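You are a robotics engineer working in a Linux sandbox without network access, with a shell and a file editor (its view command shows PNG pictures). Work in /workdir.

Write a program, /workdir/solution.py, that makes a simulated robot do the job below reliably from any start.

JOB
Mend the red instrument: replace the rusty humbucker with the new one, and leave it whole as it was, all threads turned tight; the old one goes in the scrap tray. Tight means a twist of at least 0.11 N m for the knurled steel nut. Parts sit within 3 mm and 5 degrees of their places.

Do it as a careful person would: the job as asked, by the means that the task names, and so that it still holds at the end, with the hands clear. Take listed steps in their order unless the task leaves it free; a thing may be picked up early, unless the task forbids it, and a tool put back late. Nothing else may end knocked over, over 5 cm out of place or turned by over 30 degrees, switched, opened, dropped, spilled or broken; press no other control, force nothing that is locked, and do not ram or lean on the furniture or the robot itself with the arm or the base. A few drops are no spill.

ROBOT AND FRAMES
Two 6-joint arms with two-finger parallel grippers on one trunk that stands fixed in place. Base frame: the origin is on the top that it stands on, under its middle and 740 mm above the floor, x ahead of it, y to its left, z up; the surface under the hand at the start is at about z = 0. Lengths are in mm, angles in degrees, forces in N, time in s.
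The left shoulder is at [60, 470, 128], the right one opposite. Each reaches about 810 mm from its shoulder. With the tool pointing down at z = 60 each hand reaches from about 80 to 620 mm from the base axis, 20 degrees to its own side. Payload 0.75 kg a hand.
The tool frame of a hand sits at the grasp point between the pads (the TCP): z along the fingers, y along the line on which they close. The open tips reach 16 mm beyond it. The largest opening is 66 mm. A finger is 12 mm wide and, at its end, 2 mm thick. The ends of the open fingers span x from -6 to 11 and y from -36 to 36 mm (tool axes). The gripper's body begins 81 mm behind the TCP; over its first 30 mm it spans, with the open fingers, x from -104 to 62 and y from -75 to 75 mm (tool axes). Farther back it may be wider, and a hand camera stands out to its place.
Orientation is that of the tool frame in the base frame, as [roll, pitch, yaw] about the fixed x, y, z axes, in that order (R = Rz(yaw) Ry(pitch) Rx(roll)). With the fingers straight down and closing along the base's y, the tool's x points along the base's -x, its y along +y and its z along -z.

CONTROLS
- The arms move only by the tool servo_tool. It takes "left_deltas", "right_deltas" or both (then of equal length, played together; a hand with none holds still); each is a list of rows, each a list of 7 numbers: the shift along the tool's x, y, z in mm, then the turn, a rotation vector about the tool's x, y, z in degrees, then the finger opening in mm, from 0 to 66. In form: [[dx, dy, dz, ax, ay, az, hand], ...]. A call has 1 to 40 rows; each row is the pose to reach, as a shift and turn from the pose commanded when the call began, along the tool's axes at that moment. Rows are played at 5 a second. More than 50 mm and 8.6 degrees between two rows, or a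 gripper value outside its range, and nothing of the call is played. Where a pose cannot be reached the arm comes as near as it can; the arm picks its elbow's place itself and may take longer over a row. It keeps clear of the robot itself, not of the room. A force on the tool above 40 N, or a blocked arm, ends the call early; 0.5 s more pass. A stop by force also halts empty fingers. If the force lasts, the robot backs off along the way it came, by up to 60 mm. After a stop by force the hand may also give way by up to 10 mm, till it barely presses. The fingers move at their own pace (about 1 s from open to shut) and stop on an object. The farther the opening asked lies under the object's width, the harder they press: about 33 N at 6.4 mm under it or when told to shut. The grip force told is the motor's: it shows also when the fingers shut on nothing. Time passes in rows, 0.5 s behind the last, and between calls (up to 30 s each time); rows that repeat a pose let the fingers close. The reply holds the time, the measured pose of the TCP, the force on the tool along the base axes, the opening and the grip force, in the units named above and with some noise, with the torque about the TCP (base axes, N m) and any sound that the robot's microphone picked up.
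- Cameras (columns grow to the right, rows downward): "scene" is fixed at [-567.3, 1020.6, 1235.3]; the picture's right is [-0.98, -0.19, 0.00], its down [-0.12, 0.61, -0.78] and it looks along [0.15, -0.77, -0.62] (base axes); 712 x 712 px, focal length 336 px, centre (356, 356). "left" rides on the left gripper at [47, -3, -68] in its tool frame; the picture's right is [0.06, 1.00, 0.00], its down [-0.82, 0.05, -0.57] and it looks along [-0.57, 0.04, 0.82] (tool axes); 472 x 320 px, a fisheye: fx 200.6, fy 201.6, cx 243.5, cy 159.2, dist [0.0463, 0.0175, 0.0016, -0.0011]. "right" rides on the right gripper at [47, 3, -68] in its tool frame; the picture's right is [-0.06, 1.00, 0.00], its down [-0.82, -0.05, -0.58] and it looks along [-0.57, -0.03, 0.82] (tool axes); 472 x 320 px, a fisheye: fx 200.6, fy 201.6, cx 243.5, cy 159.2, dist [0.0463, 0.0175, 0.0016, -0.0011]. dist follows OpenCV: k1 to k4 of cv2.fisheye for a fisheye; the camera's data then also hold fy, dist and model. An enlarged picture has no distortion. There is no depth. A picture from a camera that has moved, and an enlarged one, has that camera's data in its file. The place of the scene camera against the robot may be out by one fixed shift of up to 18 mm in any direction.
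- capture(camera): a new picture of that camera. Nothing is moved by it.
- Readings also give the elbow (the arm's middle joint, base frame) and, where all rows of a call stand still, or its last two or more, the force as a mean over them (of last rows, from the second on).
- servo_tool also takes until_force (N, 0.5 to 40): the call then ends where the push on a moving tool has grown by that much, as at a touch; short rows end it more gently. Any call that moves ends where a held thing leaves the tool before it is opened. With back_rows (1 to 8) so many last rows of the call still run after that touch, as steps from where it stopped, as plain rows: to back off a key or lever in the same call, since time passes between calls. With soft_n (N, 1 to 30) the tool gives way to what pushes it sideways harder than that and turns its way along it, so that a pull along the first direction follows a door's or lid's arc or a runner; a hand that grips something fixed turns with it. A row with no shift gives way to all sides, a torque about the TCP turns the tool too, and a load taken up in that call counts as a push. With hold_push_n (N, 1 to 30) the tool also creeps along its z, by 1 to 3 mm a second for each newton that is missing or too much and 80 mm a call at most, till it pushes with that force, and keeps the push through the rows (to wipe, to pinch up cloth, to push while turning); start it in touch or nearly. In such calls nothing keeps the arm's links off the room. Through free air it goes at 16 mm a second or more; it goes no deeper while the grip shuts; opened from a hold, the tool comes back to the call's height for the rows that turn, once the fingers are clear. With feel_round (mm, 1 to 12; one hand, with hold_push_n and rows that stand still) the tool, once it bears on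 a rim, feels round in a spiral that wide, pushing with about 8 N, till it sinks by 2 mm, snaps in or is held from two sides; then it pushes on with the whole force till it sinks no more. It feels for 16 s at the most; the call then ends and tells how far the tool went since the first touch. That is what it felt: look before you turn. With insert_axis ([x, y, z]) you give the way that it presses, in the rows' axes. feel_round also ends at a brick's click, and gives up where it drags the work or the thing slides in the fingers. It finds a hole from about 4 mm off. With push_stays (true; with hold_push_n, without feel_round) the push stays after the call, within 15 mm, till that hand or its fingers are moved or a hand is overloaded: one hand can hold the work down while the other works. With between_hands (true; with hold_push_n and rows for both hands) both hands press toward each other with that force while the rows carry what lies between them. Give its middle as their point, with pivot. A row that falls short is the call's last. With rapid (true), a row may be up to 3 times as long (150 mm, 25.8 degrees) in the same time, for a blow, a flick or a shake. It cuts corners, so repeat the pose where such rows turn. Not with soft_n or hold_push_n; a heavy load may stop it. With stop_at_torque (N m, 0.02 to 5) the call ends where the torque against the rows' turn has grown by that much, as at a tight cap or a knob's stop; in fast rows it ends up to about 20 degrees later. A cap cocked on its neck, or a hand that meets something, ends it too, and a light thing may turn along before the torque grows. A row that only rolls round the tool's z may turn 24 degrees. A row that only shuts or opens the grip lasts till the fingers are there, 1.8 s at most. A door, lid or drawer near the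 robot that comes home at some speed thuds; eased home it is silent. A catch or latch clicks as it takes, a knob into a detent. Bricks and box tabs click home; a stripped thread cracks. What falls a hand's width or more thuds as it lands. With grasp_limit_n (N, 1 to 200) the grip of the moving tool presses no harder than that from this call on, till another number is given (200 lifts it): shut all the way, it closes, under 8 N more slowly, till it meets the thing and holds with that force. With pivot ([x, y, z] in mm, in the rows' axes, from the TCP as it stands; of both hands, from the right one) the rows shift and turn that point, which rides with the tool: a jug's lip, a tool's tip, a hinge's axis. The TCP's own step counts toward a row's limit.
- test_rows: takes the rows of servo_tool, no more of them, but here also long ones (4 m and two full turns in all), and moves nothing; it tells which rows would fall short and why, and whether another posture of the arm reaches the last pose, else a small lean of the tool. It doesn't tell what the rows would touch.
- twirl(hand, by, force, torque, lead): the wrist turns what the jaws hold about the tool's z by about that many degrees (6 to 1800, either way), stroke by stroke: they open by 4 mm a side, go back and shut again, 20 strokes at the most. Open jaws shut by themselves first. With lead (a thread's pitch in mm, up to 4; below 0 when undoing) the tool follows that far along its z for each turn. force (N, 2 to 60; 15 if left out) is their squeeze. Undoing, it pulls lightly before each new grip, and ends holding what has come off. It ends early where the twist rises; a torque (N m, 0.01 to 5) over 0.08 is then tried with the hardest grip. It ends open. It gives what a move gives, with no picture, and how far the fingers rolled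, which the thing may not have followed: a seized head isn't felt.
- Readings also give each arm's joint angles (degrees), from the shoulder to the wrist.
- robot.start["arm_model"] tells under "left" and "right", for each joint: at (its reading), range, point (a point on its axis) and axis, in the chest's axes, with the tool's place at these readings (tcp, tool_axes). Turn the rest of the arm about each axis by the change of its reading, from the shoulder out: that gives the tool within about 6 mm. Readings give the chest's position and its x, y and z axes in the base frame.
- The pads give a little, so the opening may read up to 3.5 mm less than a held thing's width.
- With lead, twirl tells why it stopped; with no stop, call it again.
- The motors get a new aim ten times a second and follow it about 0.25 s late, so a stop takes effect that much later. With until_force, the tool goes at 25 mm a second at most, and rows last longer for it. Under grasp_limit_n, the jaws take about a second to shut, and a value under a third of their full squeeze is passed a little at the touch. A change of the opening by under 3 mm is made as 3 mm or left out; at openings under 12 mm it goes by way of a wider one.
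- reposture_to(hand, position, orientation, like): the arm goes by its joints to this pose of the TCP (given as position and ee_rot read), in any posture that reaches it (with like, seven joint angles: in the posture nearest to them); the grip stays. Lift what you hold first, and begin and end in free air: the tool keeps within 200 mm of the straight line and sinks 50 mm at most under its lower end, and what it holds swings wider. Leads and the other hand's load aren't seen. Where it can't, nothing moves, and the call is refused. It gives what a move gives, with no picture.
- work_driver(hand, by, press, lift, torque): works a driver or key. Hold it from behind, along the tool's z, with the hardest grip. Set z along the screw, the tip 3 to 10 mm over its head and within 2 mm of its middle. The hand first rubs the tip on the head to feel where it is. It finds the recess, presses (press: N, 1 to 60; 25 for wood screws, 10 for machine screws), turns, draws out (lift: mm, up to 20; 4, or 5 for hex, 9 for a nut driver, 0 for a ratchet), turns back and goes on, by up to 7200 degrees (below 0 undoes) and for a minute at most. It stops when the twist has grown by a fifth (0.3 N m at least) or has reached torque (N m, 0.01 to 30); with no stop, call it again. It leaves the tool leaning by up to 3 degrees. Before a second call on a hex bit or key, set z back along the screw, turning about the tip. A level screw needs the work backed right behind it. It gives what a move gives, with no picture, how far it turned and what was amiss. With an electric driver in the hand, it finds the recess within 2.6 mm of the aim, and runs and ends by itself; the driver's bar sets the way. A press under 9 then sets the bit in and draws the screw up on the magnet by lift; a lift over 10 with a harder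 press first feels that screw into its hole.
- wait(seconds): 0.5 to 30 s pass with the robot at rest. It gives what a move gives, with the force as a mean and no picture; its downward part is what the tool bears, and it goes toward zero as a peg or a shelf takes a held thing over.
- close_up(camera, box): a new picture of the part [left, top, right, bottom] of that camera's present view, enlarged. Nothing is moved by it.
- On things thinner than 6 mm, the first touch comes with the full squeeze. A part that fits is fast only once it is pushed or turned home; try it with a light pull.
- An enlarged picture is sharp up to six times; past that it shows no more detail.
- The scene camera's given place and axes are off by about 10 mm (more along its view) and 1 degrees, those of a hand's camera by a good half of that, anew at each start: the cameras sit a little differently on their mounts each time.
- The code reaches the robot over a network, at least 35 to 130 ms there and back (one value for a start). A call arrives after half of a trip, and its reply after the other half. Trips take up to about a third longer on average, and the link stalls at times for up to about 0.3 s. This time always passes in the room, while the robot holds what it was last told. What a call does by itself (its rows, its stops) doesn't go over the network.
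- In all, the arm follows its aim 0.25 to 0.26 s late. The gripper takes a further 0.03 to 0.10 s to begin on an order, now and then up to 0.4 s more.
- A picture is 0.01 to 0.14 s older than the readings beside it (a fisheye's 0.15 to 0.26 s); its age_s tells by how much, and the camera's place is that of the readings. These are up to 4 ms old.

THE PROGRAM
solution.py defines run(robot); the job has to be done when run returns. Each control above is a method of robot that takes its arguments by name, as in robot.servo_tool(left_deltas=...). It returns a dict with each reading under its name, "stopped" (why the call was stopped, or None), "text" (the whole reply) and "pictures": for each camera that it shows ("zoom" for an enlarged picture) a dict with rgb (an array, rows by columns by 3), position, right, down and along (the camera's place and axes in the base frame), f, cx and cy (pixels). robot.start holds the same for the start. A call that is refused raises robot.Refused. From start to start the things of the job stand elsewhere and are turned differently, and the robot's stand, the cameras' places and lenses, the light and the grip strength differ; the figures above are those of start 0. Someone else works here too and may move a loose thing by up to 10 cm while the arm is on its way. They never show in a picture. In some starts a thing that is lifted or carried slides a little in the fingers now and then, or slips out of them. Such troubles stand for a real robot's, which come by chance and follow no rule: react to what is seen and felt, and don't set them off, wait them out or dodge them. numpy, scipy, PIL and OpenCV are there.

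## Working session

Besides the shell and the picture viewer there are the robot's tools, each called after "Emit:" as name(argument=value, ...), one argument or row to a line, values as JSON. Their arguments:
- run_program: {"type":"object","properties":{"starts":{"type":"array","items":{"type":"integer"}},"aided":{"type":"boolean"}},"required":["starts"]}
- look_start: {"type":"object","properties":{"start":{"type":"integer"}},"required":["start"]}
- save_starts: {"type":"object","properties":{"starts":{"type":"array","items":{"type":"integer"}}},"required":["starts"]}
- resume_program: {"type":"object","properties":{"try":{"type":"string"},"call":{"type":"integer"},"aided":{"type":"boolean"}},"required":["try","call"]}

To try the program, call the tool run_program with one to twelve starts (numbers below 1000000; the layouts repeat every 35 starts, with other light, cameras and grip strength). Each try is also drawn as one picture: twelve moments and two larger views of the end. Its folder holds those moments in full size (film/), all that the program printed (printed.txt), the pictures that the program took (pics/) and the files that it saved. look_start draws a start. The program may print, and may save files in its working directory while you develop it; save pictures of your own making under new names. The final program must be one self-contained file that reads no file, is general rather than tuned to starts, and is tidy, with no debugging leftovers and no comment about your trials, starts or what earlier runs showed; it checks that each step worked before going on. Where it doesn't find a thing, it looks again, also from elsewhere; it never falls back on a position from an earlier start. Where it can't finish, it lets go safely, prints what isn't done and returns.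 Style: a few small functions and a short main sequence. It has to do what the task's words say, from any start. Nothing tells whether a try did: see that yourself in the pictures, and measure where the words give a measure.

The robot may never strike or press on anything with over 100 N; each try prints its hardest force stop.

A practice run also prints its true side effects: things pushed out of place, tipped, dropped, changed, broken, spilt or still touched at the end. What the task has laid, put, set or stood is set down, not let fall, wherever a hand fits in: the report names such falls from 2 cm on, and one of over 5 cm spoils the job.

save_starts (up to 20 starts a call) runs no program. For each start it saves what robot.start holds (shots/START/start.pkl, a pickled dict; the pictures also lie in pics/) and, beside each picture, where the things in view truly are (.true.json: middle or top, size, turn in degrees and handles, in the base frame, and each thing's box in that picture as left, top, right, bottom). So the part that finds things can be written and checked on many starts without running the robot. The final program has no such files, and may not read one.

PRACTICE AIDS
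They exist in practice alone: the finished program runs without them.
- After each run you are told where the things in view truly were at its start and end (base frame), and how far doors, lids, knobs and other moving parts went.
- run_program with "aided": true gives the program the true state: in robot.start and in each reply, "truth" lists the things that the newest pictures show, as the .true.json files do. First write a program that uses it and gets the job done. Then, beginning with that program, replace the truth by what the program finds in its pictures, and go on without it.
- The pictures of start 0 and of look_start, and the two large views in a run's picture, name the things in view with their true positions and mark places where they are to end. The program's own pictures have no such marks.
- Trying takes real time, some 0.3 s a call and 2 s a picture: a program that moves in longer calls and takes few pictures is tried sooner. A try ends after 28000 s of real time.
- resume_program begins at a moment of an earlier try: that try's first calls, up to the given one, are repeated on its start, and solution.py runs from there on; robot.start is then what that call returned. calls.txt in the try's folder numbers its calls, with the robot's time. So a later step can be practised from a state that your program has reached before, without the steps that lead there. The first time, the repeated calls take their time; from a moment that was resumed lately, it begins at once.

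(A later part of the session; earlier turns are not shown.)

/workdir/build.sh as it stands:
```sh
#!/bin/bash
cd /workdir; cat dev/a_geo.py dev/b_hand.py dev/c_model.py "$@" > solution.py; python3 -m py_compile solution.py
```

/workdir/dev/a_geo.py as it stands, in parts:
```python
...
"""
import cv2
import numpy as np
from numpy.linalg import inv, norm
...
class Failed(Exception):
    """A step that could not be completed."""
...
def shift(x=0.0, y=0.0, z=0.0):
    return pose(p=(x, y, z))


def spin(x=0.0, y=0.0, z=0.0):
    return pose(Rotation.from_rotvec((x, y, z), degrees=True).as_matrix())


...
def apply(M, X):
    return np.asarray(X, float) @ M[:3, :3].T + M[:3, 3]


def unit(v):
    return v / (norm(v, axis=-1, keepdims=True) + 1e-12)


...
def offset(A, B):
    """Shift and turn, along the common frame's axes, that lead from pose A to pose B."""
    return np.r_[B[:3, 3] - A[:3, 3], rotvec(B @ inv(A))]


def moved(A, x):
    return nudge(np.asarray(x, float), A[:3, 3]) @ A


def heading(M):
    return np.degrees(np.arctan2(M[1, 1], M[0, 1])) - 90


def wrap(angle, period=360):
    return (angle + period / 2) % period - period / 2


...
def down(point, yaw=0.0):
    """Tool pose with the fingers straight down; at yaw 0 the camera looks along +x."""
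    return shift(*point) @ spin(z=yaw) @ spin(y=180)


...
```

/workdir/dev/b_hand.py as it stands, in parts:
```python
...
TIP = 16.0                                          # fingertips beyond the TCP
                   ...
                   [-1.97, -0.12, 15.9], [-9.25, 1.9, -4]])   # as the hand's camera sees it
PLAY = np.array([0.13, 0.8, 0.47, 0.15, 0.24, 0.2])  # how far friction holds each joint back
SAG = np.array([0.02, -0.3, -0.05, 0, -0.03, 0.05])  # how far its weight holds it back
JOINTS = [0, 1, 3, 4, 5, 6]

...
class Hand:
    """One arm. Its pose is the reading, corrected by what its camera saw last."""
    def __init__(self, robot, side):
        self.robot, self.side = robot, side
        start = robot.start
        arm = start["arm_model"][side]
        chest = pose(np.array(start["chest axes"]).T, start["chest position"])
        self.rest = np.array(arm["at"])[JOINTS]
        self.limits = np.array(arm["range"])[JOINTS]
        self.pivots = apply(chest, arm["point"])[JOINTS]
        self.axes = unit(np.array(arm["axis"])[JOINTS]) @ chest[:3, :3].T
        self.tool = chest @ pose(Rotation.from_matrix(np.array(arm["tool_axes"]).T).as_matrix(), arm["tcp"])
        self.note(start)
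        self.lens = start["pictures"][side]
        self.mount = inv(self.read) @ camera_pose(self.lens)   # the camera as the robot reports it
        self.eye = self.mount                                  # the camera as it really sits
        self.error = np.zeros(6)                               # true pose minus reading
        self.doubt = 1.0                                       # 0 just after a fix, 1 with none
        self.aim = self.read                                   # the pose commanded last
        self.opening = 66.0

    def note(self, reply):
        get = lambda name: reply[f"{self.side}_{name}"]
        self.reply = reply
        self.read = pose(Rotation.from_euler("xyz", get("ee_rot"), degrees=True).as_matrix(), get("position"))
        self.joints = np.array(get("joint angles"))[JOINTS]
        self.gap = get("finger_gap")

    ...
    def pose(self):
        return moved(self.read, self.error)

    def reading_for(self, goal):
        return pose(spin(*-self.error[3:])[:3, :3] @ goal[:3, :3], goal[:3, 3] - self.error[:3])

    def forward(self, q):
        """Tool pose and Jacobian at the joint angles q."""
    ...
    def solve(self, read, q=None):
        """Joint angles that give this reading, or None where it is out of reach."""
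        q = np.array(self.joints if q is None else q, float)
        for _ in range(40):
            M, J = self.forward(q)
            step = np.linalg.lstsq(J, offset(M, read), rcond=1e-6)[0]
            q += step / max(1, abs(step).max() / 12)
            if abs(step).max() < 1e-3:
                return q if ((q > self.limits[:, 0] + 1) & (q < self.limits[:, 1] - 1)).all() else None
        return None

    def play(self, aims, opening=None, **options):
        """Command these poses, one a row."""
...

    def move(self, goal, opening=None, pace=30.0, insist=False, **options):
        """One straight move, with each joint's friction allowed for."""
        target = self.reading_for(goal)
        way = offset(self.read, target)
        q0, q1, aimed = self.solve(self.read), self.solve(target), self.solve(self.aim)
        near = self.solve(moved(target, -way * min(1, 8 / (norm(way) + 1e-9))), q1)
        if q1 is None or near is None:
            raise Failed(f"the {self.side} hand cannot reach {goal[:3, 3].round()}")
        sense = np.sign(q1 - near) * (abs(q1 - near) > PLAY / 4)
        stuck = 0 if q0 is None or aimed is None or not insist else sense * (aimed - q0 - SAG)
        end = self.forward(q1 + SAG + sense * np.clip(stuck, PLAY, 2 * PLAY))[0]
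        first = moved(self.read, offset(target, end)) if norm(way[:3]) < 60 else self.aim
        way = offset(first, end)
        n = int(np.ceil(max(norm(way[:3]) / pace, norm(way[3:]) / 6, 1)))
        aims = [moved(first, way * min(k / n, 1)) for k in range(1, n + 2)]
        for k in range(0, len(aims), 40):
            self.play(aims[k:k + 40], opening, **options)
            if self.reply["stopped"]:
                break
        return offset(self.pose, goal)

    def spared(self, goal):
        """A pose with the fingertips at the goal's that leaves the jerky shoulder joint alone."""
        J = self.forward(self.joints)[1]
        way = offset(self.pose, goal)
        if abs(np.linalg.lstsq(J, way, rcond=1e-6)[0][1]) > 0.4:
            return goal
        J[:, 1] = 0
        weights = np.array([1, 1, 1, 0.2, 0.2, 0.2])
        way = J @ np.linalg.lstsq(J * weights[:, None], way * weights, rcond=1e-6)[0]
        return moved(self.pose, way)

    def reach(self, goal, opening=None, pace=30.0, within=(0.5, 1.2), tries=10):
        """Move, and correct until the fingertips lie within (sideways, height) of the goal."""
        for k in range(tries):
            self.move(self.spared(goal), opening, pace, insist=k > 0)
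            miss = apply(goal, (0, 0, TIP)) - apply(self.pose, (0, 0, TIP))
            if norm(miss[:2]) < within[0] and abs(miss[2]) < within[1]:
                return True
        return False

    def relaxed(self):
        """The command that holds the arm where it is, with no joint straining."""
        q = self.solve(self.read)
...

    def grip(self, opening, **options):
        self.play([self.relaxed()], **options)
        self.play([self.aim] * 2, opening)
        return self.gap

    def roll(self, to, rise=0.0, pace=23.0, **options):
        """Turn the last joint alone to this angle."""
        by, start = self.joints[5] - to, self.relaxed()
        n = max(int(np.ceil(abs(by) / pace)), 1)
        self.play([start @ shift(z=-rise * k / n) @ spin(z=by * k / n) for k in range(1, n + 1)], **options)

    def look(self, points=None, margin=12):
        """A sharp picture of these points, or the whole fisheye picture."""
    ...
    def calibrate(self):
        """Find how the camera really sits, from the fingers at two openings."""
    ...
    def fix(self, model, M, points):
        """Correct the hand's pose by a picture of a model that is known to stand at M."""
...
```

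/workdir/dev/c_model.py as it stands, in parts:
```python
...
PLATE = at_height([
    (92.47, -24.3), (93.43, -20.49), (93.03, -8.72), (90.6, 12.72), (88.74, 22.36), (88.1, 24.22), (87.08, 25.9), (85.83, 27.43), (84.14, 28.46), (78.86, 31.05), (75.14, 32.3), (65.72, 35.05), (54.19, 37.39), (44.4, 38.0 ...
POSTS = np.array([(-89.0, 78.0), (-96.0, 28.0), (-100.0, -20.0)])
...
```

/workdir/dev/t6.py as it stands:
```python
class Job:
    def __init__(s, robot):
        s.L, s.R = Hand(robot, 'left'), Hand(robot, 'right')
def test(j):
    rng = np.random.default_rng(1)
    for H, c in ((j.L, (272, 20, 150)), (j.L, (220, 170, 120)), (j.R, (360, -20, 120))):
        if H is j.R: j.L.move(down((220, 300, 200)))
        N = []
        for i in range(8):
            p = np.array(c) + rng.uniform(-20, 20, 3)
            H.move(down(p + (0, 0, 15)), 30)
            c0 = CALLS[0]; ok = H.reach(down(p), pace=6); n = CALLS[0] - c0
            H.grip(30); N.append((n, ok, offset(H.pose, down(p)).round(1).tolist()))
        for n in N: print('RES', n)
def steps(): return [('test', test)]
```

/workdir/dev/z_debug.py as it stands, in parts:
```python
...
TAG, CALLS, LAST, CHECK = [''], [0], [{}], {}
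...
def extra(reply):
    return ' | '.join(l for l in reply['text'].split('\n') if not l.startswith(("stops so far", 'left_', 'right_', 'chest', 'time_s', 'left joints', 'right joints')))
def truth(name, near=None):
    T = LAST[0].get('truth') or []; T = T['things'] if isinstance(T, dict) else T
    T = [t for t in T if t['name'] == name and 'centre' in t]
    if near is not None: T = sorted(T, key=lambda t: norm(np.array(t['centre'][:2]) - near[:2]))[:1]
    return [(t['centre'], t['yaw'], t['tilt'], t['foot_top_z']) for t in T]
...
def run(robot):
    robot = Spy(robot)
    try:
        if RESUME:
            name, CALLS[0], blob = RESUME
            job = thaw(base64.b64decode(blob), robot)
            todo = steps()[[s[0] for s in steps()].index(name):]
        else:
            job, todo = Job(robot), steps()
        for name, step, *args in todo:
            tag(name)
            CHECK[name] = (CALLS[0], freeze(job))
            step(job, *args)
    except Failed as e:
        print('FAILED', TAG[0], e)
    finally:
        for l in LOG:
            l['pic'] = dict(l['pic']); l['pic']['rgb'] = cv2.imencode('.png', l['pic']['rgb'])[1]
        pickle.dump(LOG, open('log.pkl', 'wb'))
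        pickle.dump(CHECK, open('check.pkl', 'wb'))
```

View /workdir/m.png

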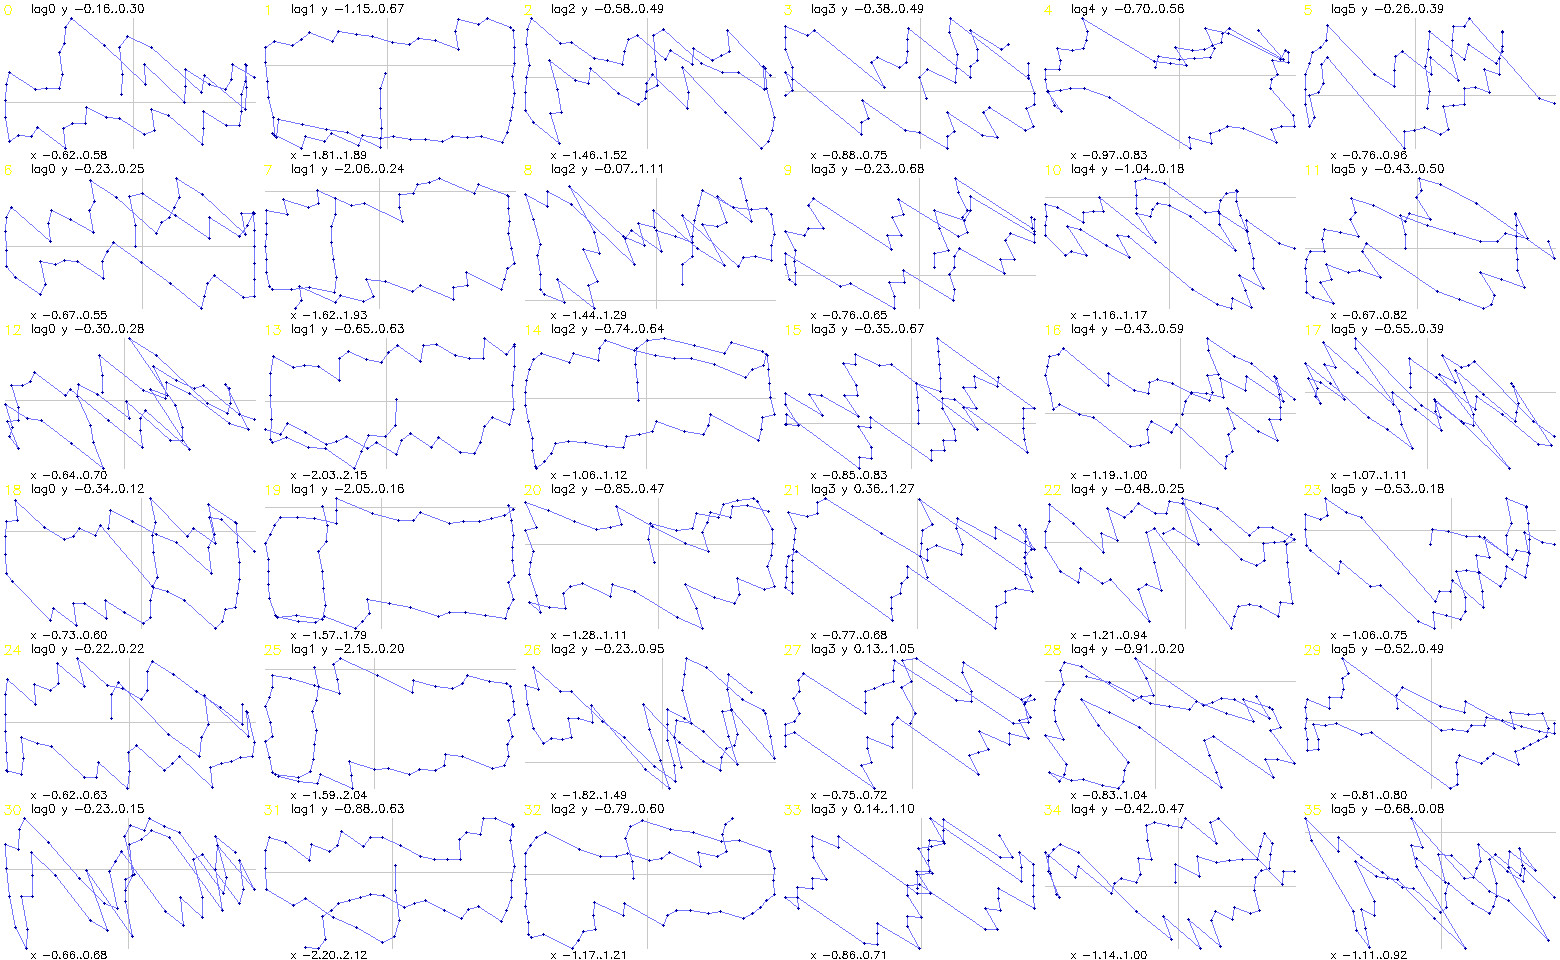

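```bash
cd /workdir && python3 - <<'EOF'
p='dev/b_hand.py';s=open(p).read()
s=s.replace('''SAG = np.array([0.02, -0.3, -0.05, 0, -0.03, 0.05])  # how far its weight holds it back
''','''JERK = np.array([0.1, 0.25, 0.15, 0.2, 0.2, 0.2])    # how unevenly it breaks loose
''').replace('[0.13, 0.8, 0.47, 0.15, 0.24, 0.2]','[0.11, 0.78, 0.42, 0.15, 0.22, 0.17]')
s=s.replace('''        self.aim = self.read                                   # the pose commanded last
''','''        self.aim = self.read                                   # the pose commanded last
        self.sag = np.array([0, -0.3, 0, 0, 0, 0.0])           # how far weight holds each joint back
''')
s=s.replace('SAG','self.sag')
s=s.replace('''            if self.reply["stopped"]:
                break
        return offset(self.pose, goal)
''','''            if self.reply["stopped"]:
                return offset(self.pose, goal)
        reached = self.solve(self.read)
        if free and q0 is not None and reached is not None:
            slid = sense * (reached - q0) > 2 * PLAY
            self.sag += 0.3 * slid * np.clip(q1 - reached, -PLAY, PLAY)
        return offset(self.pose, goal)
''').replace('pace=30.0, insist=False, **options','pace=30.0, free=True, insist=False, **options')
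a=s.index('    def spared(self');b=s.index('    def reach(self')
s=s[:a]+'''    def spared(self, goal):
        """Close to the goal: the best pose to be had by moving only a few of the jerky joints."""
        way = offset(self.pose @ shift(z=TIP), goal @ shift(z=TIP))
        if norm(way) > 5:
            return goal
        J = self.forward(self.joints)[1]
        weights = np.array([1, 1, 0.4, 0.5, 0.5, 0.3])
        at_tips = (J + np.r_[np.radians(np.cross(J[3:].T, TIP * self.pose[:3, 2])).T, 0 * J[3:]]) * weights[:, None]
        plans = []
        for used in list(product((0, 1), repeat=6))[1:]:
            dq = np.linalg.lstsq(at_tips * used, way * weights, rcond=1e-6)[0]
            plans.append((norm(at_tips @ dq - way * weights) ** 2 + norm(at_tips * used * JERK) ** 2, dq))
        return moved(self.pose, J @ min(plans, key=lambda plan: plan[0])[1])

    def anchor(self):
        """Make the commanded pose known exactly."""
        get = lambda name: self.reply[f"{self.side}_{name}"]
        self.aim = self.read
        self.note(self.robot.reposture_to(hand=self.side, position=get("position"), orientation=get("ee_rot"),
                                          like=get("joint angles")))

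'''+s[b:]
open(p,'w').write(s)
p='dev/a_geo.py';s=open(p).read()
s=s.replace('import cv2\n','from itertools import product\n\nimport cv2\n',1)
open(p,'w').write(s)
p='dev/t6.py';s=open(p).read()
s=s.replace("    rng = np.random.default_rng(1)\n","    rng = np.random.default_rng(1)\n    for H in j.L, j.R:\n        H.anchor(); print(offset(H.aim, H.read), extra(H.reply))\n").replace("for n in N: print('RES', n)","for n in N: print('RES', n)\n        print('RES', H.sag)")
open(p,'w').write(s)
EOF
./build.sh dev/t6.py dev/z_debug.py; echo 'print("\n"*1600)' > /dev/null; python3 - <<'EOF'
p='/workdir/dev/z_debug.py';s=open(p).read()
s=s.replace("        pickle.dump(CHECK, open('check.pkl', 'wb'))\n","        pickle.dump(CHECK, open('check.pkl', 'wb'))\n        print(' ' * 2000)\n")
open(p,'w').write(s)
EOF
./build.sh dev/t6.py dev/z_debug.py
```

```text
(no output)
```

Emit:
run_program(
  starts=[9],
)

```text
start 9: the program ran to its end; ended at 246 s after 237 calls; force stops 0; side effects: none; picture: runs/022_start9/film.png
truly, at the start (base frame, mm): new humbucker middle [193.0, -332.0, 14.0], turned -2.0 degrees; scratch plate middle [349.0, 17.0, 58.0], turned -90.0 degrees; knurled steel nut middle [277.0, 65.0, 56.0], turned -90.0 degrees; knurled steel nut middle [270.0, 15.0, 56.0], turned -90.0 degrees; knurled steel nut middle [266.0, -33.0, 56.0], turned -90.0 degrees; dome knob middle [277.0, 65.0, 71.0], turned -90.0 degrees; dome knob middle [270.0, 15.0, 71.0], turned -90.0 degrees; rusty humbucker middle [366.0, -13.0, 50.0], turned -90.0 degrees; scrap tray top [357.0, -387.0, 4.0], turned -83.0 degrees; bass neck middle [415.0, 566.0, 13.0], turned -90.0 degrees; scrap tray middle [357.0, -387.0, 15.0], turned -83.0 degrees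; bass tuner middle [204.0, 440.0, 28.0], turned -88.0 degrees; bass tuner middle [201.0, 555.0, 28.0], turned -94.0 degrees; bass tuner middle [202.0, 325.0, 28.0], turned -92.0 degrees; folded teal t-shirt middle [324.0, -648.0, 31.0], turned -89.0 degrees; folded teal t-shirt middle [327.0, -644.0, 10.0], turned -91.0 degrees
truly, at the end (base frame, mm): new humbucker middle [193.0, -332.0, 14.0], turned -2.0 degrees; scratch plate middle [349.0, 17.0, 58.0], turned -90.0 degrees; knurled steel nut middle [277.0, 65.0, 56.0], turned -90.0 degrees; knurled steel nut middle [270.0, 15.0, 56.0], turned -90.0 degrees; knurled steel nut middle [266.0, -33.0, 56.0], turned -90.0 degrees; dome knob middle [277.0, 65.0, 71.0], turned -90.0 degrees; dome knob middle [270.0, 15.0, 71.0], turned -90.0 degrees; rusty humbucker middle [366.0, -13.0, 50.0], turned -90.0 degrees; scrap tray top [357.0, -387.0, 4.0], turned -83.0 degrees; bass tuner middle [202.0, 325.0, 28.0], turned -92.0 degrees; bass tuner middle [204.0, 440.0, 28.0], turned -88.0 degrees; leaflet middle [610.0, -165.0, 133.0], turned -95.0 degrees; bass tuner middle [201.0, 555.0, 28.0], turned -94.0 degrees; bass neck middle [415.0, 566.0, 13.0], turned -90.0 degrees; scrap tray middle [357.0, -387.0, 15.0], turned -83.0 degrees; bass tuner middle [204.0, 670.0, 28.0], turned -87.0 degrees
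118.3] j6 53.8 F [-0.2, 1.0, 0.3] T [0.02, -0.07, 0.0] gap 30.1 c237 
RES (6, True, [1.4, 1.9, 4.8, 0.9, -0.5, -0.4])
RES (10, False, [1.9, 3.1, 6.5, 0.8, -0.6, -0.0])
RES (10, False, [0.1, 0.9, 0.9, 0.1, 0.1, 0.0])
RES (6, True, [0.5, 1.5, 3.9, 0.5, -0.0, 0.1])
RES (1, True, [0.5, 0.1, 1.0, 0.3, -0.2, 0.1])
RES (4, True, [0.6, 0.4, 5.3, 0.1, -0.1, -0.0])
RES (10, False, [0.5, -0.5, 1.6, 0.3, -0.2, -0.2])
RES (4, True, [0.1, -0.4, 1.0, 0.1, 0.1, -0.1])
RES [ 0.   -1.05 -0.12 -0.01 -0.1   0.05]
```

```bash
cd /workdir && head -3 runs/022_start9/printed.txt; grep RES runs/022_start9/printed.txt
```

```text
== test call 0
[ 0.6 -0.2 -1.   0.   0.2 -0. ] 
[ 0.5  0.  -0.8 -0.   0.1 -0.1] 
RES (10, False, [-0.1, -0.6, 1.4, -0.2, -0.2, 0.0])
RES (3, True, [-0.2, -0.2, -0.1, -0.1, -0.1, 0.1])
RES (7, True, [-0.3, 0.4, 1.3, -0.4, 0.1, -0.0])
RES (3, True, [0.0, -0.1, 0.6, -0.3, 0.2, -0.0])
RES (4, True, [0.1, -0.1, -0.2, 0.1, -0.5, -0.1])
RES (10, False, [-1.3, -0.4, -0.6, 0.4, 0.4, -0.3])
RES (10, False, [-0.9, -0.1, 0.7, 0.3, -0.3, -0.0])
RES (10, False, [-0.2, -0.6, -2.0, -0.1, 0.1, -0.0])
RES [ 0.02 -1.   -0.65 -0.1   0.07 -0.08]
RES (3, True, [0.1, 0.6, -0.7, -0.1, 0.3, 0.2])
RES (8, True, [-0.3, 0.1, -1.0, -0.8, 0.3, -0.0])
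RES (6, True, [-0.2, 0.4, -0.4, -0.6, 0.4, -0.0])
RES (7, True, [-0.3, 0.0, 0.7, -0.6, 0.1, 0.1])
RES (10, False, [-0.4, -0.8, -0.7, 0.1, 0.2, 0.1])
RES (6, True, [-0.1, 0.1, -0.5, 0.0, 0.4, 0.2])
RES (4, True, [0.1, 0.5, -0.1, -0.3, 0.3, 0.3])
RES (10, False, [0.3, -0.6, 1.0, -0.4, 0.3, -0.5])
RES [-0.1  -0.78 -0.26 -0.05  0.03 -0.1 ]
RES (6, True, [1.4, 1.9, 4.8, 0.9, -0.5, -0.4])
RES (10, False, [1.9, 3.1, 6.5, 0.8, -0.6, -0.0])
RES (10, False, [0.1, 0.9, 0.9, 0.1, 0.1, 0.0])
RES (6, True, [0.5, 1.5, 3.9, 0.5, -0.0, 0.1])
RES (1, True, [0.5, 0.1, 1.0, 0.3, -0.2, 0.1])
RES (4, True, [0.6, 0.4, 5.3, 0.1, -0.1, -0.0])
RES (10, False, [0.5, -0.5, 1.6, 0.3, -0.2, -0.2])
RES (4, True, [0.1, -0.4, 1.0, 0.1, 0.1, -0.1])
RES [ 0.   -1.05 -0.12 -0.01 -0.1   0.05]
```

```bash
cd /workdir && cat > dev/t7.py <<'EOF'
def run(robot):
    np.set_printoptions(precision=1, suppress=True, linewidth=220)
    rng = np.random.default_rng(2)
    L, R = Hand(robot, 'left'), Hand(robot, 'right')
    for H, c in ((L, (272, 20, 130)), (R, (360, -20, 110))):
        if H is R: L.move(down((220, 300, 200)))
        H.move(down(c), 30)
        q = H.solve(H.read); lags = []
        for a in (1, -1, 1, -1):
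            H.play([H.forward(q + a * np.array([1, -2.5, 2, 1.2, 1.2, 1]) * k)[0] for k in (0, .5, 1, 1)])
            lags.append(H.solve(H.aim) - H.solve(H.read))
        print((np.array(lags) * 10))
        H.sag = np.mean(lags, 0)
        for mode in ('ilc', 'ilc', 'ilc2', 'ilc2', 'deg', 'deg'):
            goal = down(np.array(c) + rng.uniform(-10, 10, 3))
            H.move(goal)
            q = H.solve(goal); sense = np.array([1, 1, -1, 1, 1, 1]); bias = H.sag + (sense * PLAY if mode != 'deg' else 0); line = mode
            for i in range(6):
                F = lambda d: H.forward(q + bias + d)[0]
                if mode == 'ilc':
                    b = -sense * (2 * PLAY + 0.4)
                    H.play([F(b), F(b), F(0), F(0)])
                elif mode == 'ilc2':
                    b = -sense * (2 * PLAY + 1.2)
                    H.play([F(b * k) for k in (1, 1, 1, .5, .2, 0, 0)])
                else:
                    H.play([F((PLAY + 0.15) * 1.5 * (1 - k / 20) * (1, -1)[k % 2]) for k in range(20)] + [F(0)])
                line += ' ' + str(offset(H.pose @ shift(z=TIP), goal @ shift(z=TIP))[:3])
                bias = bias + 0.7 * (q - H.solve(H.read))
            print(line)
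EOF
./build.sh dev/t7.py
```

```text
(no output)
```

Emit:
run_program(
  starts=[9],
)

```text
start 9: the program ran to its end; ended at 228 s after 95 calls; force stops 0; side effects: none; picture: runs/023_start9/film.png
truly, at the start (base frame, mm): new humbucker middle [193.0, -332.0, 14.0], turned -2.0 degrees; scratch plate middle [349.0, 17.0, 58.0], turned -90.0 degrees; knurled steel nut middle [277.0, 65.0, 56.0], turned -90.0 degrees; knurled steel nut middle [270.0, 15.0, 56.0], turned -90.0 degrees; knurled steel nut middle [266.0, -33.0, 56.0], turned -90.0 degrees; dome knob middle [277.0, 65.0, 71.0], turned -90.0 degrees; dome knob middle [270.0, 15.0, 71.0], turned -90.0 degrees; rusty humbucker middle [366.0, -13.0, 50.0], turned -90.0 degrees; scrap tray top [357.0, -387.0, 4.0], turned -83.0 degrees; bass neck middle [415.0, 566.0, 13.0], turned -90.0 degrees; scrap tray middle [357.0, -387.0, 15.0], turned -83.0 degrees; bass tuner middle [204.0, 440.0, 28.0], turned -88.0 degrees; bass tuner middle [201.0, 555.0, 28.0], turned -94.0 degrees; bass tuner middle [202.0, 325.0, 28.0], turned -92.0 degrees; folded teal t-shirt middle [324.0, -648.0, 31.0], turned -89.0 degrees; folded teal t-shirt middle [327.0, -644.0, 10.0], turned -91.0 degrees
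truly, at the end (base frame, mm): new humbucker middle [193.0, -332.0, 14.0], turned -2.0 degrees; scratch plate middle [349.0, 17.0, 58.0], turned -90.0 degrees; knurled steel nut middle [277.0, 65.0, 56.0], turned -90.0 degrees; knurled steel nut middle [270.0, 15.0, 56.0], turned -90.0 degrees; knurled steel nut middle [266.0, -33.0, 56.0], turned -90.0 degrees; dome knob middle [277.0, 65.0, 71.0], turned -90.0 degrees; dome knob middle [270.0, 15.0, 71.0], turned -90.0 degrees; rusty humbucker middle [366.0, -13.0, 50.0], turned -90.0 degrees; scrap tray top [357.0, -387.0, 4.0], turned -83.0 degrees; bass tuner middle [202.0, 325.0, 28.0], turned -92.0 degrees; bass tuner middle [204.0, 440.0, 28.0], turned -88.0 degrees; leaflet middle [610.0, -165.0, 133.0], turned -95.0 degrees; bass tuner middle [201.0, 555.0, 28.0], turned -94.0 degrees; bass neck middle [415.0, 566.0, 13.0], turned -90.0 degrees; scrap tray middle [357.0, -387.0, 15.0], turned -83.0 degrees; bass tuner middle [204.0, 670.0, 28.0], turned -87.0 degrees
[[  0.2 -19.3   5.7  10.4  -0.9  -0.3]
 [ -2.1   0.1  -7.    4.3  -3.3  -3.5]
 [  1.  -17.2   2.2   9.2   1.    1.6]
 [ -2.5  -3.6  -3.1   5.7  -6.2  -3.1]]
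ilc [-1.5 -0.3  0.4] [ 0.9 -0.3 -0.6] [ 0.3 -0.1 -0. ] [-0.2 -0.7  2.1] [-1.3 -0.6 -1.4] [ 0.8  0.3 -1. ]
ilc [-0.8 -1.2  0.4] [0.1 0.2 0.7] [-0.5  0.   0.4] [ 1.1 -0.4 -1.1] [ 1.  -0.4  0.5] [ 0.2  0.2 -0.3]
ilc2 [-0.3 -0.4  0.4] [-0.4  0.9  0.1] [ 0.8 -0.3 -0.2] [-0.6  0.3 -0.1] [-0.5 -0.5  0.6] [-0.1 -0.  -0.3]
ilc2 [-1.  -0.9  0. ] [-0.3  0.4  0.6] [0.5 0.4 0.2] [-0.9 -0.6 -1.3] [ 0.6  0.2 -0.3] [-0.1 -0.6  0.3]
deg [ 0.  -0.7 -2.2] [-1.4 -0.2  1.2] [ 0.2 -0.3  1.6] [ 0.3  0.5 -0.8] [-1.3  1.4  0.3] [ 0.6 -1.3 -1.8]
deg [-1.9  0.8  0.3] [ 0.2 -0.6  3.3] [ 0.3  0.1 -1.6] [ 0.5 -0.8 -1.6] [-0.8  1.4  0.1] [ 0.9  0.  -0.4]
[[ -0.  -20.    6.4   9.2  -1.4   0.3]
 [ -0.6  -2.9   2.    4.5  -6.9  -0.3]
 [  1.1 -18.8   5.4   7.1   1.8   1.4]
 [ -0.3  -1.2  -1.9   3.4  -3.   -1.1]]
ilc [ 0.5 -0.4 -0.1] [-0.8 -0.2 -1.6] [ 1.  -0.5 -0.8] [-0.2  1.5  1.4] [-0.9 -0.5 -1.9] [0.1 0.7 0.6]
ilc [ 0.2  0.1 -3.7] [-0.4 -1.2 -0.1] [-0.1  0.3  2. ] [ 0.4 -1.2  0.4] [-0.4  0.7  1.9] [ 0.2 -0.1 -1.8]
ilc2 [-0.8  0.  -1.6] [ 0.2 -0.6 -0.2] [-0.3  1.3 -0.9] [ 0.2 -0.4 -0.7] [-0.4  0.8  0.5] [-0.9 -0.8 -1.9]
ilc2 [-0.5  0.4 -2.7] [-0.8  0.1 -0.3] [ 0.1 -0.2 -0.7] [1.1 1.5 0.4] [-0.3 -0.5 -0.1] [-0.4 -0.8 -1.4]
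deg [-0.8 -0.  -4.3] [0.1 0.3 2.1] [ 0.5 -0.2  2.6] [-1.   0.4  0.8] [ 0.6 -0.3  1.4] [-0.4 -0.1 -2.4]
deg [ 0.3 -0.3  1.5] [-0.9 -1.4 -0.9] [0.1 1.2 0.7] [-0.6 -0.5 -3.6] [0.5 0.1 1.2] [-0.9  0.9 -0.2]
```

```bash
cd /workdir && head -10 runs/023_start9/printed.txt
```

```text
[[  0.2 -19.3   5.7  10.4  -0.9  -0.3]
 [ -2.1   0.1  -7.    4.3  -3.3  -3.5]
 [  1.  -17.2   2.2   9.2   1.    1.6]
 [ -2.5  -3.6  -3.1   5.7  -6.2  -3.1]]
ilc [-1.5 -0.3  0.4] [ 0.9 -0.3 -0.6] [ 0.3 -0.1 -0. ] [-0.2 -0.7  2.1] [-1.3 -0.6 -1.4] [ 0.8  0.3 -1. ]
ilc [-0.8 -1.2  0.4] [0.1 0.2 0.7] [-0.5  0.   0.4] [ 1.1 -0.4 -1.1] [ 1.  -0.4  0.5] [ 0.2  0.2 -0.3]
ilc2 [-0.3 -0.4  0.4] [-0.4  0.9  0.1] [ 0.8 -0.3 -0.2] [-0.6  0.3 -0.1] [-0.5 -0.5  0.6] [-0.1 -0.  -0.3]
ilc2 [-1.  -0.9  0. ] [-0.3  0.4  0.6] [0.5 0.4 0.2] [-0.9 -0.6 -1.3] [ 0.6  0.2 -0.3] [-0.1 -0.6  0.3]
deg [ 0.  -0.7 -2.2] [-1.4 -0.2  1.2] [ 0.2 -0.3  1.6] [ 0.3  0.5 -0.8] [-1.3  1.4  0.3] [ 0.6 -1.3 -1.8]
deg [-1.9  0.8  0.3] [ 0.2 -0.6  3.3] [ 0.3  0.1 -1.6] [ 0.5 -0.8 -1.6] [-0.8  1.4  0.1] [ 0.9  0.  -0.4]
```

```bash
cd /workdir
python3 - <<'EOF'
p='dev/b_hand.py';s=open(p).read()
a=s.index('    def move(self');b=s.index('    def grip(self')
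s=s[:a]+'''    def limber(self):
        """In free air: pin down the commanded pose, and learn how far each joint sags."""
        get = lambda name: self.reply[f"{self.side}_{name}"]
        self.aim, q, lags = self.read, self.solve(self.read), []
        self.note(self.robot.reposture_to(hand=self.side, position=get("position"), orientation=get("ee_rot"),
                                          like=get("joint angles")))
        for sense in (1, -1, 1, -1):
            self.play([self.forward(q + sense * k * (2 * PLAY + 1) * (1, -1, 1, 1, 1, 1))[0] for k in (0, 0.5, 1, 1)])
            lags.append(self.solve(self.aim) - self.solve(self.read))
        self.sag = np.mean(lags, 0)

    def strain(self):
        """The joint angles, and how far the command pulls at each joint beyond its weight."""
        q, aimed = self.solve(self.read), self.solve(self.aim)
        return (self.joints, 0 * PLAY) if q is None or aimed is None else (q, aimed - q - self.sag)

    def relaxed(self):
        """A command that holds the arm where it is, with no joint about to slip."""
        q, strain = self.strain()
        return self.forward(q + self.sag + strain.clip(-0.3 * PLAY, 0.3 * PLAY))[0]

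    def move(self, goal, opening=None, pace=30.0, free=True, insist=False, **options):
        """One straight move, with each joint's friction allowed for."""
        target = self.reading_for(goal)
        way = offset(self.read, target)
        (q0, strain), q1 = self.strain(), self.solve(target)
        near = self.solve(moved(target, -way * min(1, 8 / (norm(way) + 1e-9))), q1)
        if q1 is None or near is None:
            raise Failed(f"the {self.side} hand cannot reach {goal[:3, 3].round()}")
        sense = np.sign(q1 - near) * (abs(q1 - near) > PLAY / 4)
        lead = np.where(sense, sense * np.clip(sense * strain * insist, PLAY, 1.6 * PLAY),
                        strain.clip(-0.3 * PLAY, 0.3 * PLAY))
        end = self.forward(q1 + self.sag + lead)[0]
        first = moved(self.read, offset(target, end)) if norm(way[:3]) < 60 else self.aim
        way = offset(first, end)
        n = int(np.ceil(max(norm(way[:3]) / pace, norm(way[3:]) / 6, 1)))
        aims = [moved(first, way * min(k / n, 1)) for k in range(1, n + 2)]
        for k in range(0, len(aims), 40):
            self.play(aims[k:k + 40], opening, **options)
            if self.reply["stopped"]:
                return offset(self.pose, goal)
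        q = self.strain()[0]
        self.sag += 0.3 * free * (sense * (q - q0) > 2 * PLAY) * np.clip(q1 - q, -PLAY, PLAY)
        return offset(self.pose, goal)

    def reach(self, goal, opening=None, pace=30.0, within=(0.7, 1.5), tries=12):
        """Move, and correct until the fingertips lie within (sideways, height) of the goal."""
        self.move(goal, opening, pace)
        for _ in range(tries):
            miss = offset(self.pose @ shift(z=TIP), goal @ shift(z=TIP))
            if norm(miss[:2]) < within[0] and abs(miss[2]) < within[1]:
                return True
            J = self.forward(self.joints)[1]
            J_tips = J + np.r_[np.radians(np.cross(J[3:].T, TIP * self.pose[:3, 2])).T, 0 * J[3:]]
            across = abs(unit(J[:3, 0]) @ miss[:3])
            used = np.ones(6)
            if norm(miss) < 5:                      # joints move in jerks: leave alone those that are right
                used[1] = abs(np.linalg.solve(J_tips, miss)[1]) > 0.4
                if across < 0.5 * within[0]:
                    used[[0, 3, 5]] = 0
                elif norm(miss[:2]) ** 2 - across ** 2 < (0.5 * within[0]) ** 2 and abs(miss[2]) < within[1]:
                    used[[1, 2, 4]] = 0
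            weights = np.array([1, 1, 1, 0.3, 0.3, 0.3])
            dq = np.linalg.lstsq(J_tips * used * weights[:, None], miss * weights, rcond=1e-6)[0]
            self.move(moved(self.pose, J @ dq), pace=pace, insist=True)
        return False

'''+s[b:]
s=s.replace('''JERK = np.array([0.1, 0.25, 0.15, 0.2, 0.2, 0.2])    # how unevenly it breaks loose
''','')
s=s.replace('''        self.play([self.relaxed()], **options)
        self.play([self.aim] * 2, opening)
''','''        self.play([self.relaxed()] * 2, opening, **options)
''')
open(p,'w').write(s)
p='dev/a_geo.py';s=open(p).read()
s=s.replace('from itertools import product\n\n','',1)
open(p,'w').write(s)
p='dev/t6.py';s=open(p).read()
s=s.replace("    for H in j.L, j.R:\n        H.anchor(); print(offset(H.aim, H.read), extra(H.reply))\n","").replace("        N = []\n","        N = []; H.move(down(c)); H.limber()\n")
open(p,'w').write(s)
EOF
./build.sh dev/t6.py dev/z_debug.py; sed -i "s/print(' ' \* 2000)/print('. ' * 5 + '\\\\n' * 3000)/" dev/z_debug.py; ./build.sh dev/t6.py dev/z_debug.py
```

```text
(no output)
```

Emit:
run_program(
  starts=[9],
)

```text
start 9: the program ran to its end; ended at 174 s after 152 calls; force stops 0; side effects: none; picture: runs/024_start9/film.png
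truly, at the start (base frame, mm): new humbucker middle [193.0, -332.0, 14.0], turned -2.0 degrees; scratch plate middle [349.0, 17.0, 58.0], turned -90.0 degrees; knurled steel nut middle [277.0, 65.0, 56.0], turned -90.0 degrees; knurled steel nut middle [270.0, 15.0, 56.0], turned -90.0 degrees; knurled steel nut middle [266.0, -33.0, 56.0], turned -90.0 degrees; dome knob middle [277.0, 65.0, 71.0], turned -90.0 degrees; dome knob middle [270.0, 15.0, 71.0], turned -90.0 degrees; rusty humbucker middle [366.0, -13.0, 50.0], turned -90.0 degrees; scrap tray top [357.0, -387.0, 4.0], turned -83.0 degrees; bass neck middle [415.0, 566.0, 13.0], turned -90.0 degrees; scrap tray middle [357.0, -387.0, 15.0], turned -83.0 degrees; bass tuner middle [204.0, 440.0, 28.0], turned -88.0 degrees; bass tuner middle [201.0, 555.0, 28.0], turned -94.0 degrees; bass tuner middle [202.0, 325.0, 28.0], turned -92.0 degrees; folded teal t-shirt middle [324.0, -648.0, 31.0], turned -89.0 degrees; folded teal t-shirt middle [327.0, -644.0, 10.0], turned -91.0 degrees
truly, at the end (base frame, mm): new humbucker middle [193.0, -332.0, 14.0], turned -2.0 degrees; scratch plate middle [349.0, 17.0, 58.0], turned -90.0 degrees; knurled steel nut middle [277.0, 65.0, 56.0], turned -90.0 degrees; knurled steel nut middle [270.0, 15.0, 56.0], turned -90.0 degrees; knurled steel nut middle [266.0, -33.0, 56.0], turned -90.0 degrees; dome knob middle [277.0, 65.0, 71.0], turned -90.0 degrees; dome knob middle [270.0, 15.0, 71.0], turned -90.0 degrees; rusty humbucker middle [366.0, -13.0, 50.0], turned -90.0 degrees; scrap tray top [357.0, -387.0, 4.0], turned -83.0 degrees; bass tuner middle [202.0, 325.0, 28.0], turned -92.0 degrees; bass tuner middle [204.0, 440.0, 28.0], turned -88.0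 degrees; leaflet middle [610.0, -165.0, 133.0], turned -95.0 degrees; bass tuner middle [201.0, 555.0, 28.0], turned -94.0 degrees; bass neck middle [415.0, 566.0, 13.0], turned -90.0 degrees; scrap tray middle [357.0, -387.0, 15.0], turned -83.0 degrees; bass tuner middle [204.0, 670.0, 28.0], turned -87.0 degrees
```

```bash
cd /workdir && grep RES runs/024_start9/printed.txt | head -18; grep -m2 grip runs/024_start9/printed.txt; sed -n 1,20p runs/024_start9/calls.txt | tr '\n' ';'
```

```text
RES (4, True, [0.1, -0.3, -0.8, -0.0, -0.0, -0.1])
RES (2, True, [-0.4, -0.5, 0.9, -0.2, -0.2, -0.1])
RES (3, True, [0.1, 0.2, -0.4, -0.2, -0.2, -0.2])
RES (2, True, [0.0, 0.2, 0.5, 0.4, 0.1, 0.1])
RES (2, True, [0.3, 0.4, -1.1, 0.1, 0.1, 0.0])
RES (6, True, [0.1, 0.3, 1.2, -0.0, -0.0, 0.0])
RES (1, True, [-0.4, -0.0, 0.9, 0.1, 0.1, 0.1])
RES (5, True, [0.1, 0.4, 0.6, -0.0, 0.1, -0.1])
RES [-0.03 -1.08 -0.56  0.04  0.11  0.07]
RES (3, True, [-0.3, 0.6, 0.2, -0.2, -0.0, -0.3])
RES (2, True, [-0.1, -0.6, 0.8, 0.3, 0.1, 0.1])
RES (4, True, [-0.3, 0.3, -0.1, 0.3, -0.0, 0.1])
RES (2, True, [-0.2, 0.1, -0.3, 0.2, 0.1, 0.1])
RES (2, True, [0.4, -0.2, 1.0, -0.4, -0.2, 0.1])
RES (3, True, [-0.1, 0.6, 0.4, -0.3, -0.1, 0.0])
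RES (2, True, [0.6, 0.4, 0.1, 0.1, -0.1, 0.1])
RES (4, True, [0.1, -0.5, -0.2, 0.2, 0.3, -0.3])
RES [ 0.03 -0.63 -0.46 -0.04  0.01 -0.  ]
  l grip at [272.4  38.3 136.6] j6 63.8 F [1.1, -2.3, -0.6] T [0.0, -0.05, 0.05] gap 30.1 c12 
  l grip at [290.3  13.  146. ] j6 63.3 F [0.1, -0.1, 0.5] T [-0.03, -0.08, -0.01] gap 30.1 c16 
1 4.2 s servo_tool;2 5.0 s reposture_to;3 6.3 s servo_tool;4 7.7 s servo_tool;5 9.1 s servo_tool;6 10.5 s servo_tool;7 11.7 s servo_tool;8 13.1 s servo_tool;9 14.1 s servo_tool;10 15.1 s servo_tool;11 16.0 s servo_tool;12 17.0 s servo_tool;13 18.2 s servo_tool;14 19.6 s servo_tool;15 20.5 s servo_tool;16 21.5 s servo_tool;17 22.6 s servo_tool;18 24.0 s servo_tool;19 25.0 s servo_tool;20 26.0 s servo_tool;
```

```bash
cd /workdir && python3 - <<'EOF'
p='dev/b_hand.py';s=open(p).read()
s=s.replace('''            if abs(step).max() < 1e-3:
                return q if''','''            if abs(step).max() < 1e-3:
                q[5] = wrap(q[5])
                return q if''')
s=s.replace('''        sense = np.sign(q1 - near) * (abs(q1 - near) > PLAY / 4)
''','''        if abs(q1[5] - q0[5]) > 120:
            self.roll(q1[5])
            return self.move(goal, opening, pace, free, **options)
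        sense = np.sign(q1 - near) * (abs(q1 - near) > PLAY / 4)
''')
open(p,'w').write(s)
EOF
cat > dev/t3.py <<'EOF'
class Job:
    def __init__(s, robot):
        s.L, s.R = Hand(robot, 'left'), Hand(robot, 'right')
        s.G = shift(366, -13, 0)

SPOTS = [(190, 130), (225, 165), (260, 185), (190, 200), (300, 185)]
def setup(j):
    L, R, G = j.L, j.R, j.G
    R.move(down((330, -200, 200))); R.limber()
    R.move(down((300, -300, 250)))
    L.move(down((230, 150, 200)))
    print(L.calibrate(), offset(L.mount, L.eye))
    print(R.calibrate(), offset(R.mount, R.eye))
    L.move(down((290, 20, 150))); L.limber()
    L.move(down((335, 10, 165)))
    L.fix(plate_model, G, PLATE)

def park(j, k, h):
    L = j.L
    spot = lambda z: down((*SPOTS[k], z + TIP))
    L.move(spot(100)); L.reach(spot(20), within=(2, 3))
    for z in range(12, -12, -2):
        miss = L.move(spot(z), pace=4, free=False)
        if miss[2] < -3 and L.reply['left_ft_force'][2] > 7: break
    L.look(apply(L.pose, [(0, 0, 10)]), 45)
    j.__dict__.setdefault('parked', {})[k] = (L.pose, L.error)
    L.grip(32); L.move(spot(30)); L.look(apply(spot(0), [(0, 0, 10)]), 45); L.move(spot(100))

def knob(j, k):
    L, G, post = j.L, j.G, POSTS[k]
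    at = lambda z: G @ down((*post, z + TIP))
    L.move(at(100), 36); L.fix(plate_model, G, PLATE)
    L.reach(at(86), within=(1, 3)); L.fix(plate_model, G, PLATE)
    L.look(apply(G, [(*post, 70)]), 45)
    L.reach(at(66), pace=6, within=(0.8, 2)); L.grip(0)
    L.move(at(100), pace=4, free=False)
    L.look(apply(L.pose, [(0, 0, 10)]), 45)
    park(j, k + 3, 4)

def nut(j, k):
    L, G, post = j.L, j.G, POSTS[k]
    at = lambda z, yaw=0: G @ down((*post, z + TIP), yaw)
    L.move(at(100), 28); L.fix(plate_model, G, PLATE)
    L.reach(at(70), within=(1, 3)); L.fix(plate_model, G, PLATE)
    L.look(apply(G, [(*post, 62)]), 40)
    L.reach(at(56), pace=4, within=(1, 2))
    L.look(apply(G, [(*post, 62)]), 40)
    home = L.joints[5]
    for i in range(7):
        L.roll(-165)
        goal = at(54 + min(0.9 * i, 4.6), heading(L.pose))
        miss = offset(L.pose, goal)
        if norm(miss[:2]) > 1.3 or abs(miss[2]) > 1.5: L.reach(goal, pace=4, within=(1, 1.3))
        if not 14 < L.grip(0) < 19: raise Failed('no nut')
        L.roll(165, rise=0.9)
        if i < 6: L.grip(28)
    L.move(shift(z=9) @ L.pose, pace=3, free=False, until_force=12)
    L.move(shift(z=20) @ L.pose, pace=5, free=False, until_force=12)
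    L.roll(home)
    L.look(apply(L.pose, [(0, 0, 14)]), 40); print(truth('knurled steel nut', apply(G, (*post, 0))))
    L.fix(plate_model, G, PLATE)
    L.look(apply(G, [(*post, 62)]), 30)
    if not 14 < L.gap < 19: raise Failed('no nut')
    park(j, k, 2)

def survey(j):
    L, G = j.L, j.G
    for p, yaw, tilt in [((300, 30, 150), 0, 0), ((370, 30, 140), 0, 10), ((330, 60, 130), -60, 0), ((380, 40, 120), -90, 15)]:
        L.move(down(p, yaw) @ spin(y=-tilt))
        L.fix(plate_model, G, PLATE)
        L.look(apply(G, [(59, 0, 60)]), 55)
        L.look(apply(G, [(0, 0, 60)]), 55)
        L.look(apply(G, [(-96, 28, 60)]), 30)
        L.look(apply(G, [(-100, -20, 60)]), 30)

def steps():
    return [('setup', setup), ('knob0', knob, 0), ('knob1', knob, 1), ('nut0', nut, 0), ('nut1', nut, 1), ('nut2', nut, 2), ('survey', survey), ('plate', lambda j: 0)]
EOF
./build.sh dev/t3.py dev/z_debug.py
```

```text
(no output)
```

Emit:
run_program(
  starts=[3],
  aided=true,
)

```text
start 3: the program crashed; ended at 92 s after 91 calls; force stops 0; side effects: none; picture: runs/025_start3/film.png
truly, at the start (base frame, mm): new humbucker middle [237.0, -276.0, 14.0], turned 84.0 degrees; scratch plate middle [349.0, 17.0, 58.0], turned -90.0 degrees; knurled steel nut middle [277.0, 65.0, 56.0], turned -90.0 degrees; knurled steel nut middle [270.0, 15.0, 56.0], turned -90.0 degrees; knurled steel nut middle [266.0, -33.0, 56.0], turned -90.0 degrees; dome knob middle [277.0, 65.0, 71.0], turned -90.0 degrees; dome knob middle [270.0, 15.0, 71.0], turned -90.0 degrees; rusty humbucker middle [366.0, -13.0, 50.0], turned -90.0 degrees; scrap tray top [375.0, -360.0, 4.0], turned -89.0 degrees; scrap tray middle [375.0, -360.0, 15.0], turned -89.0 degrees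; leaflet middle [620.0, -174.0, 133.0], turned -87.0 degrees; bass tuner middle [202.0, 325.0, 28.0], turned -92.0 degrees
truly, at the end (base frame, mm): new humbucker middle [237.0, -276.0, 14.0], turned 84.0 degrees; scratch plate middle [349.0, 17.0, 58.0], turned -90.0 degrees; knurled steel nut middle [277.0, 65.0, 56.0], turned -90.0 degrees; knurled steel nut middle [270.0, 15.0, 56.0], turned -90.0 degrees; knurled steel nut middle [266.0, -33.0, 56.0], turned -90.0 degrees; dome knob middle [190.0, 199.0, 9.0], turned -88.0 degrees; dome knob middle [301.0, 182.0, 9.0], turned -88.0 degrees; rusty humbucker middle [366.0, -13.0, 50.0], turned -90.0 degrees; scrap tray top [375.0, -360.0, 4.0], turned -89.0 degrees; scrap tray middle [375.0, -360.0, 15.0], turned -89.0 degrees; bass tuner middle [202.0, 325.0, 28.0], turned -92.0 degrees; leaflet middle [620.0, -174.0, 133.0], turned -87.0 degrees; bass tuner middle [204.0, 440.0, 28.0], turned -88.0 degrees; folded teal t-shirt middle [324.0, -648.0, 31.0], turned -89.0 degrees; folded teal t-shirt middle [327.0, -644.0, 10.0], turned -91.0 degrees














































































































































































































































































































































































































































































































































































































































































































































































































































































































































































































































































































































































































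Traceback (most recent call last):
  File "solution.py", line 607, in run
    step(job, *args)
    ~~~~^^^^^^^^^^^^
  File "solution.py", line 501, in nut
    L.roll(-165)
    ~~~~~~^^^^^^
  File "solution.py", line 395, in roll
    self.play([start @ shift(z=-rise * k / n) @ spin(z=by * k / n) for k in range(1, n + 1)], **options)
    ~~~~~~~~~^^^^^^^^^^^^^^^^^^^^^^^^^^^^^^^^^^^^^^^^^^^^^^^^^^^^^^^^^^^^^^^^^^^^^^^^^^^^^^^^^^^^^^^^^^^
  File "solution.py", line 556, in rows
    _rows(self, *a, **k); out = self.reply
    ~~~~~^^^^^^^^^^^^^^^
  File "solution.py", line 310, in play
    self.note(self.robot.servo_tool(**{f"{self.side}_deltas": np.array(rows).tolist()}, **options))
              ~~~~~~~~~~~~~~~~~~~~~^^^^^^^^^^^^^^^^^^^^^^^^^^^^^^^^^^^^^^^^^^^^^^^^^^^^^^^^^^^^^^^
  File "solution.py", line 577, in g
    LAST[0] = f(**k)
              ~^^^^^
Refused: row 1 steps farther than a row can; nothing moved
```

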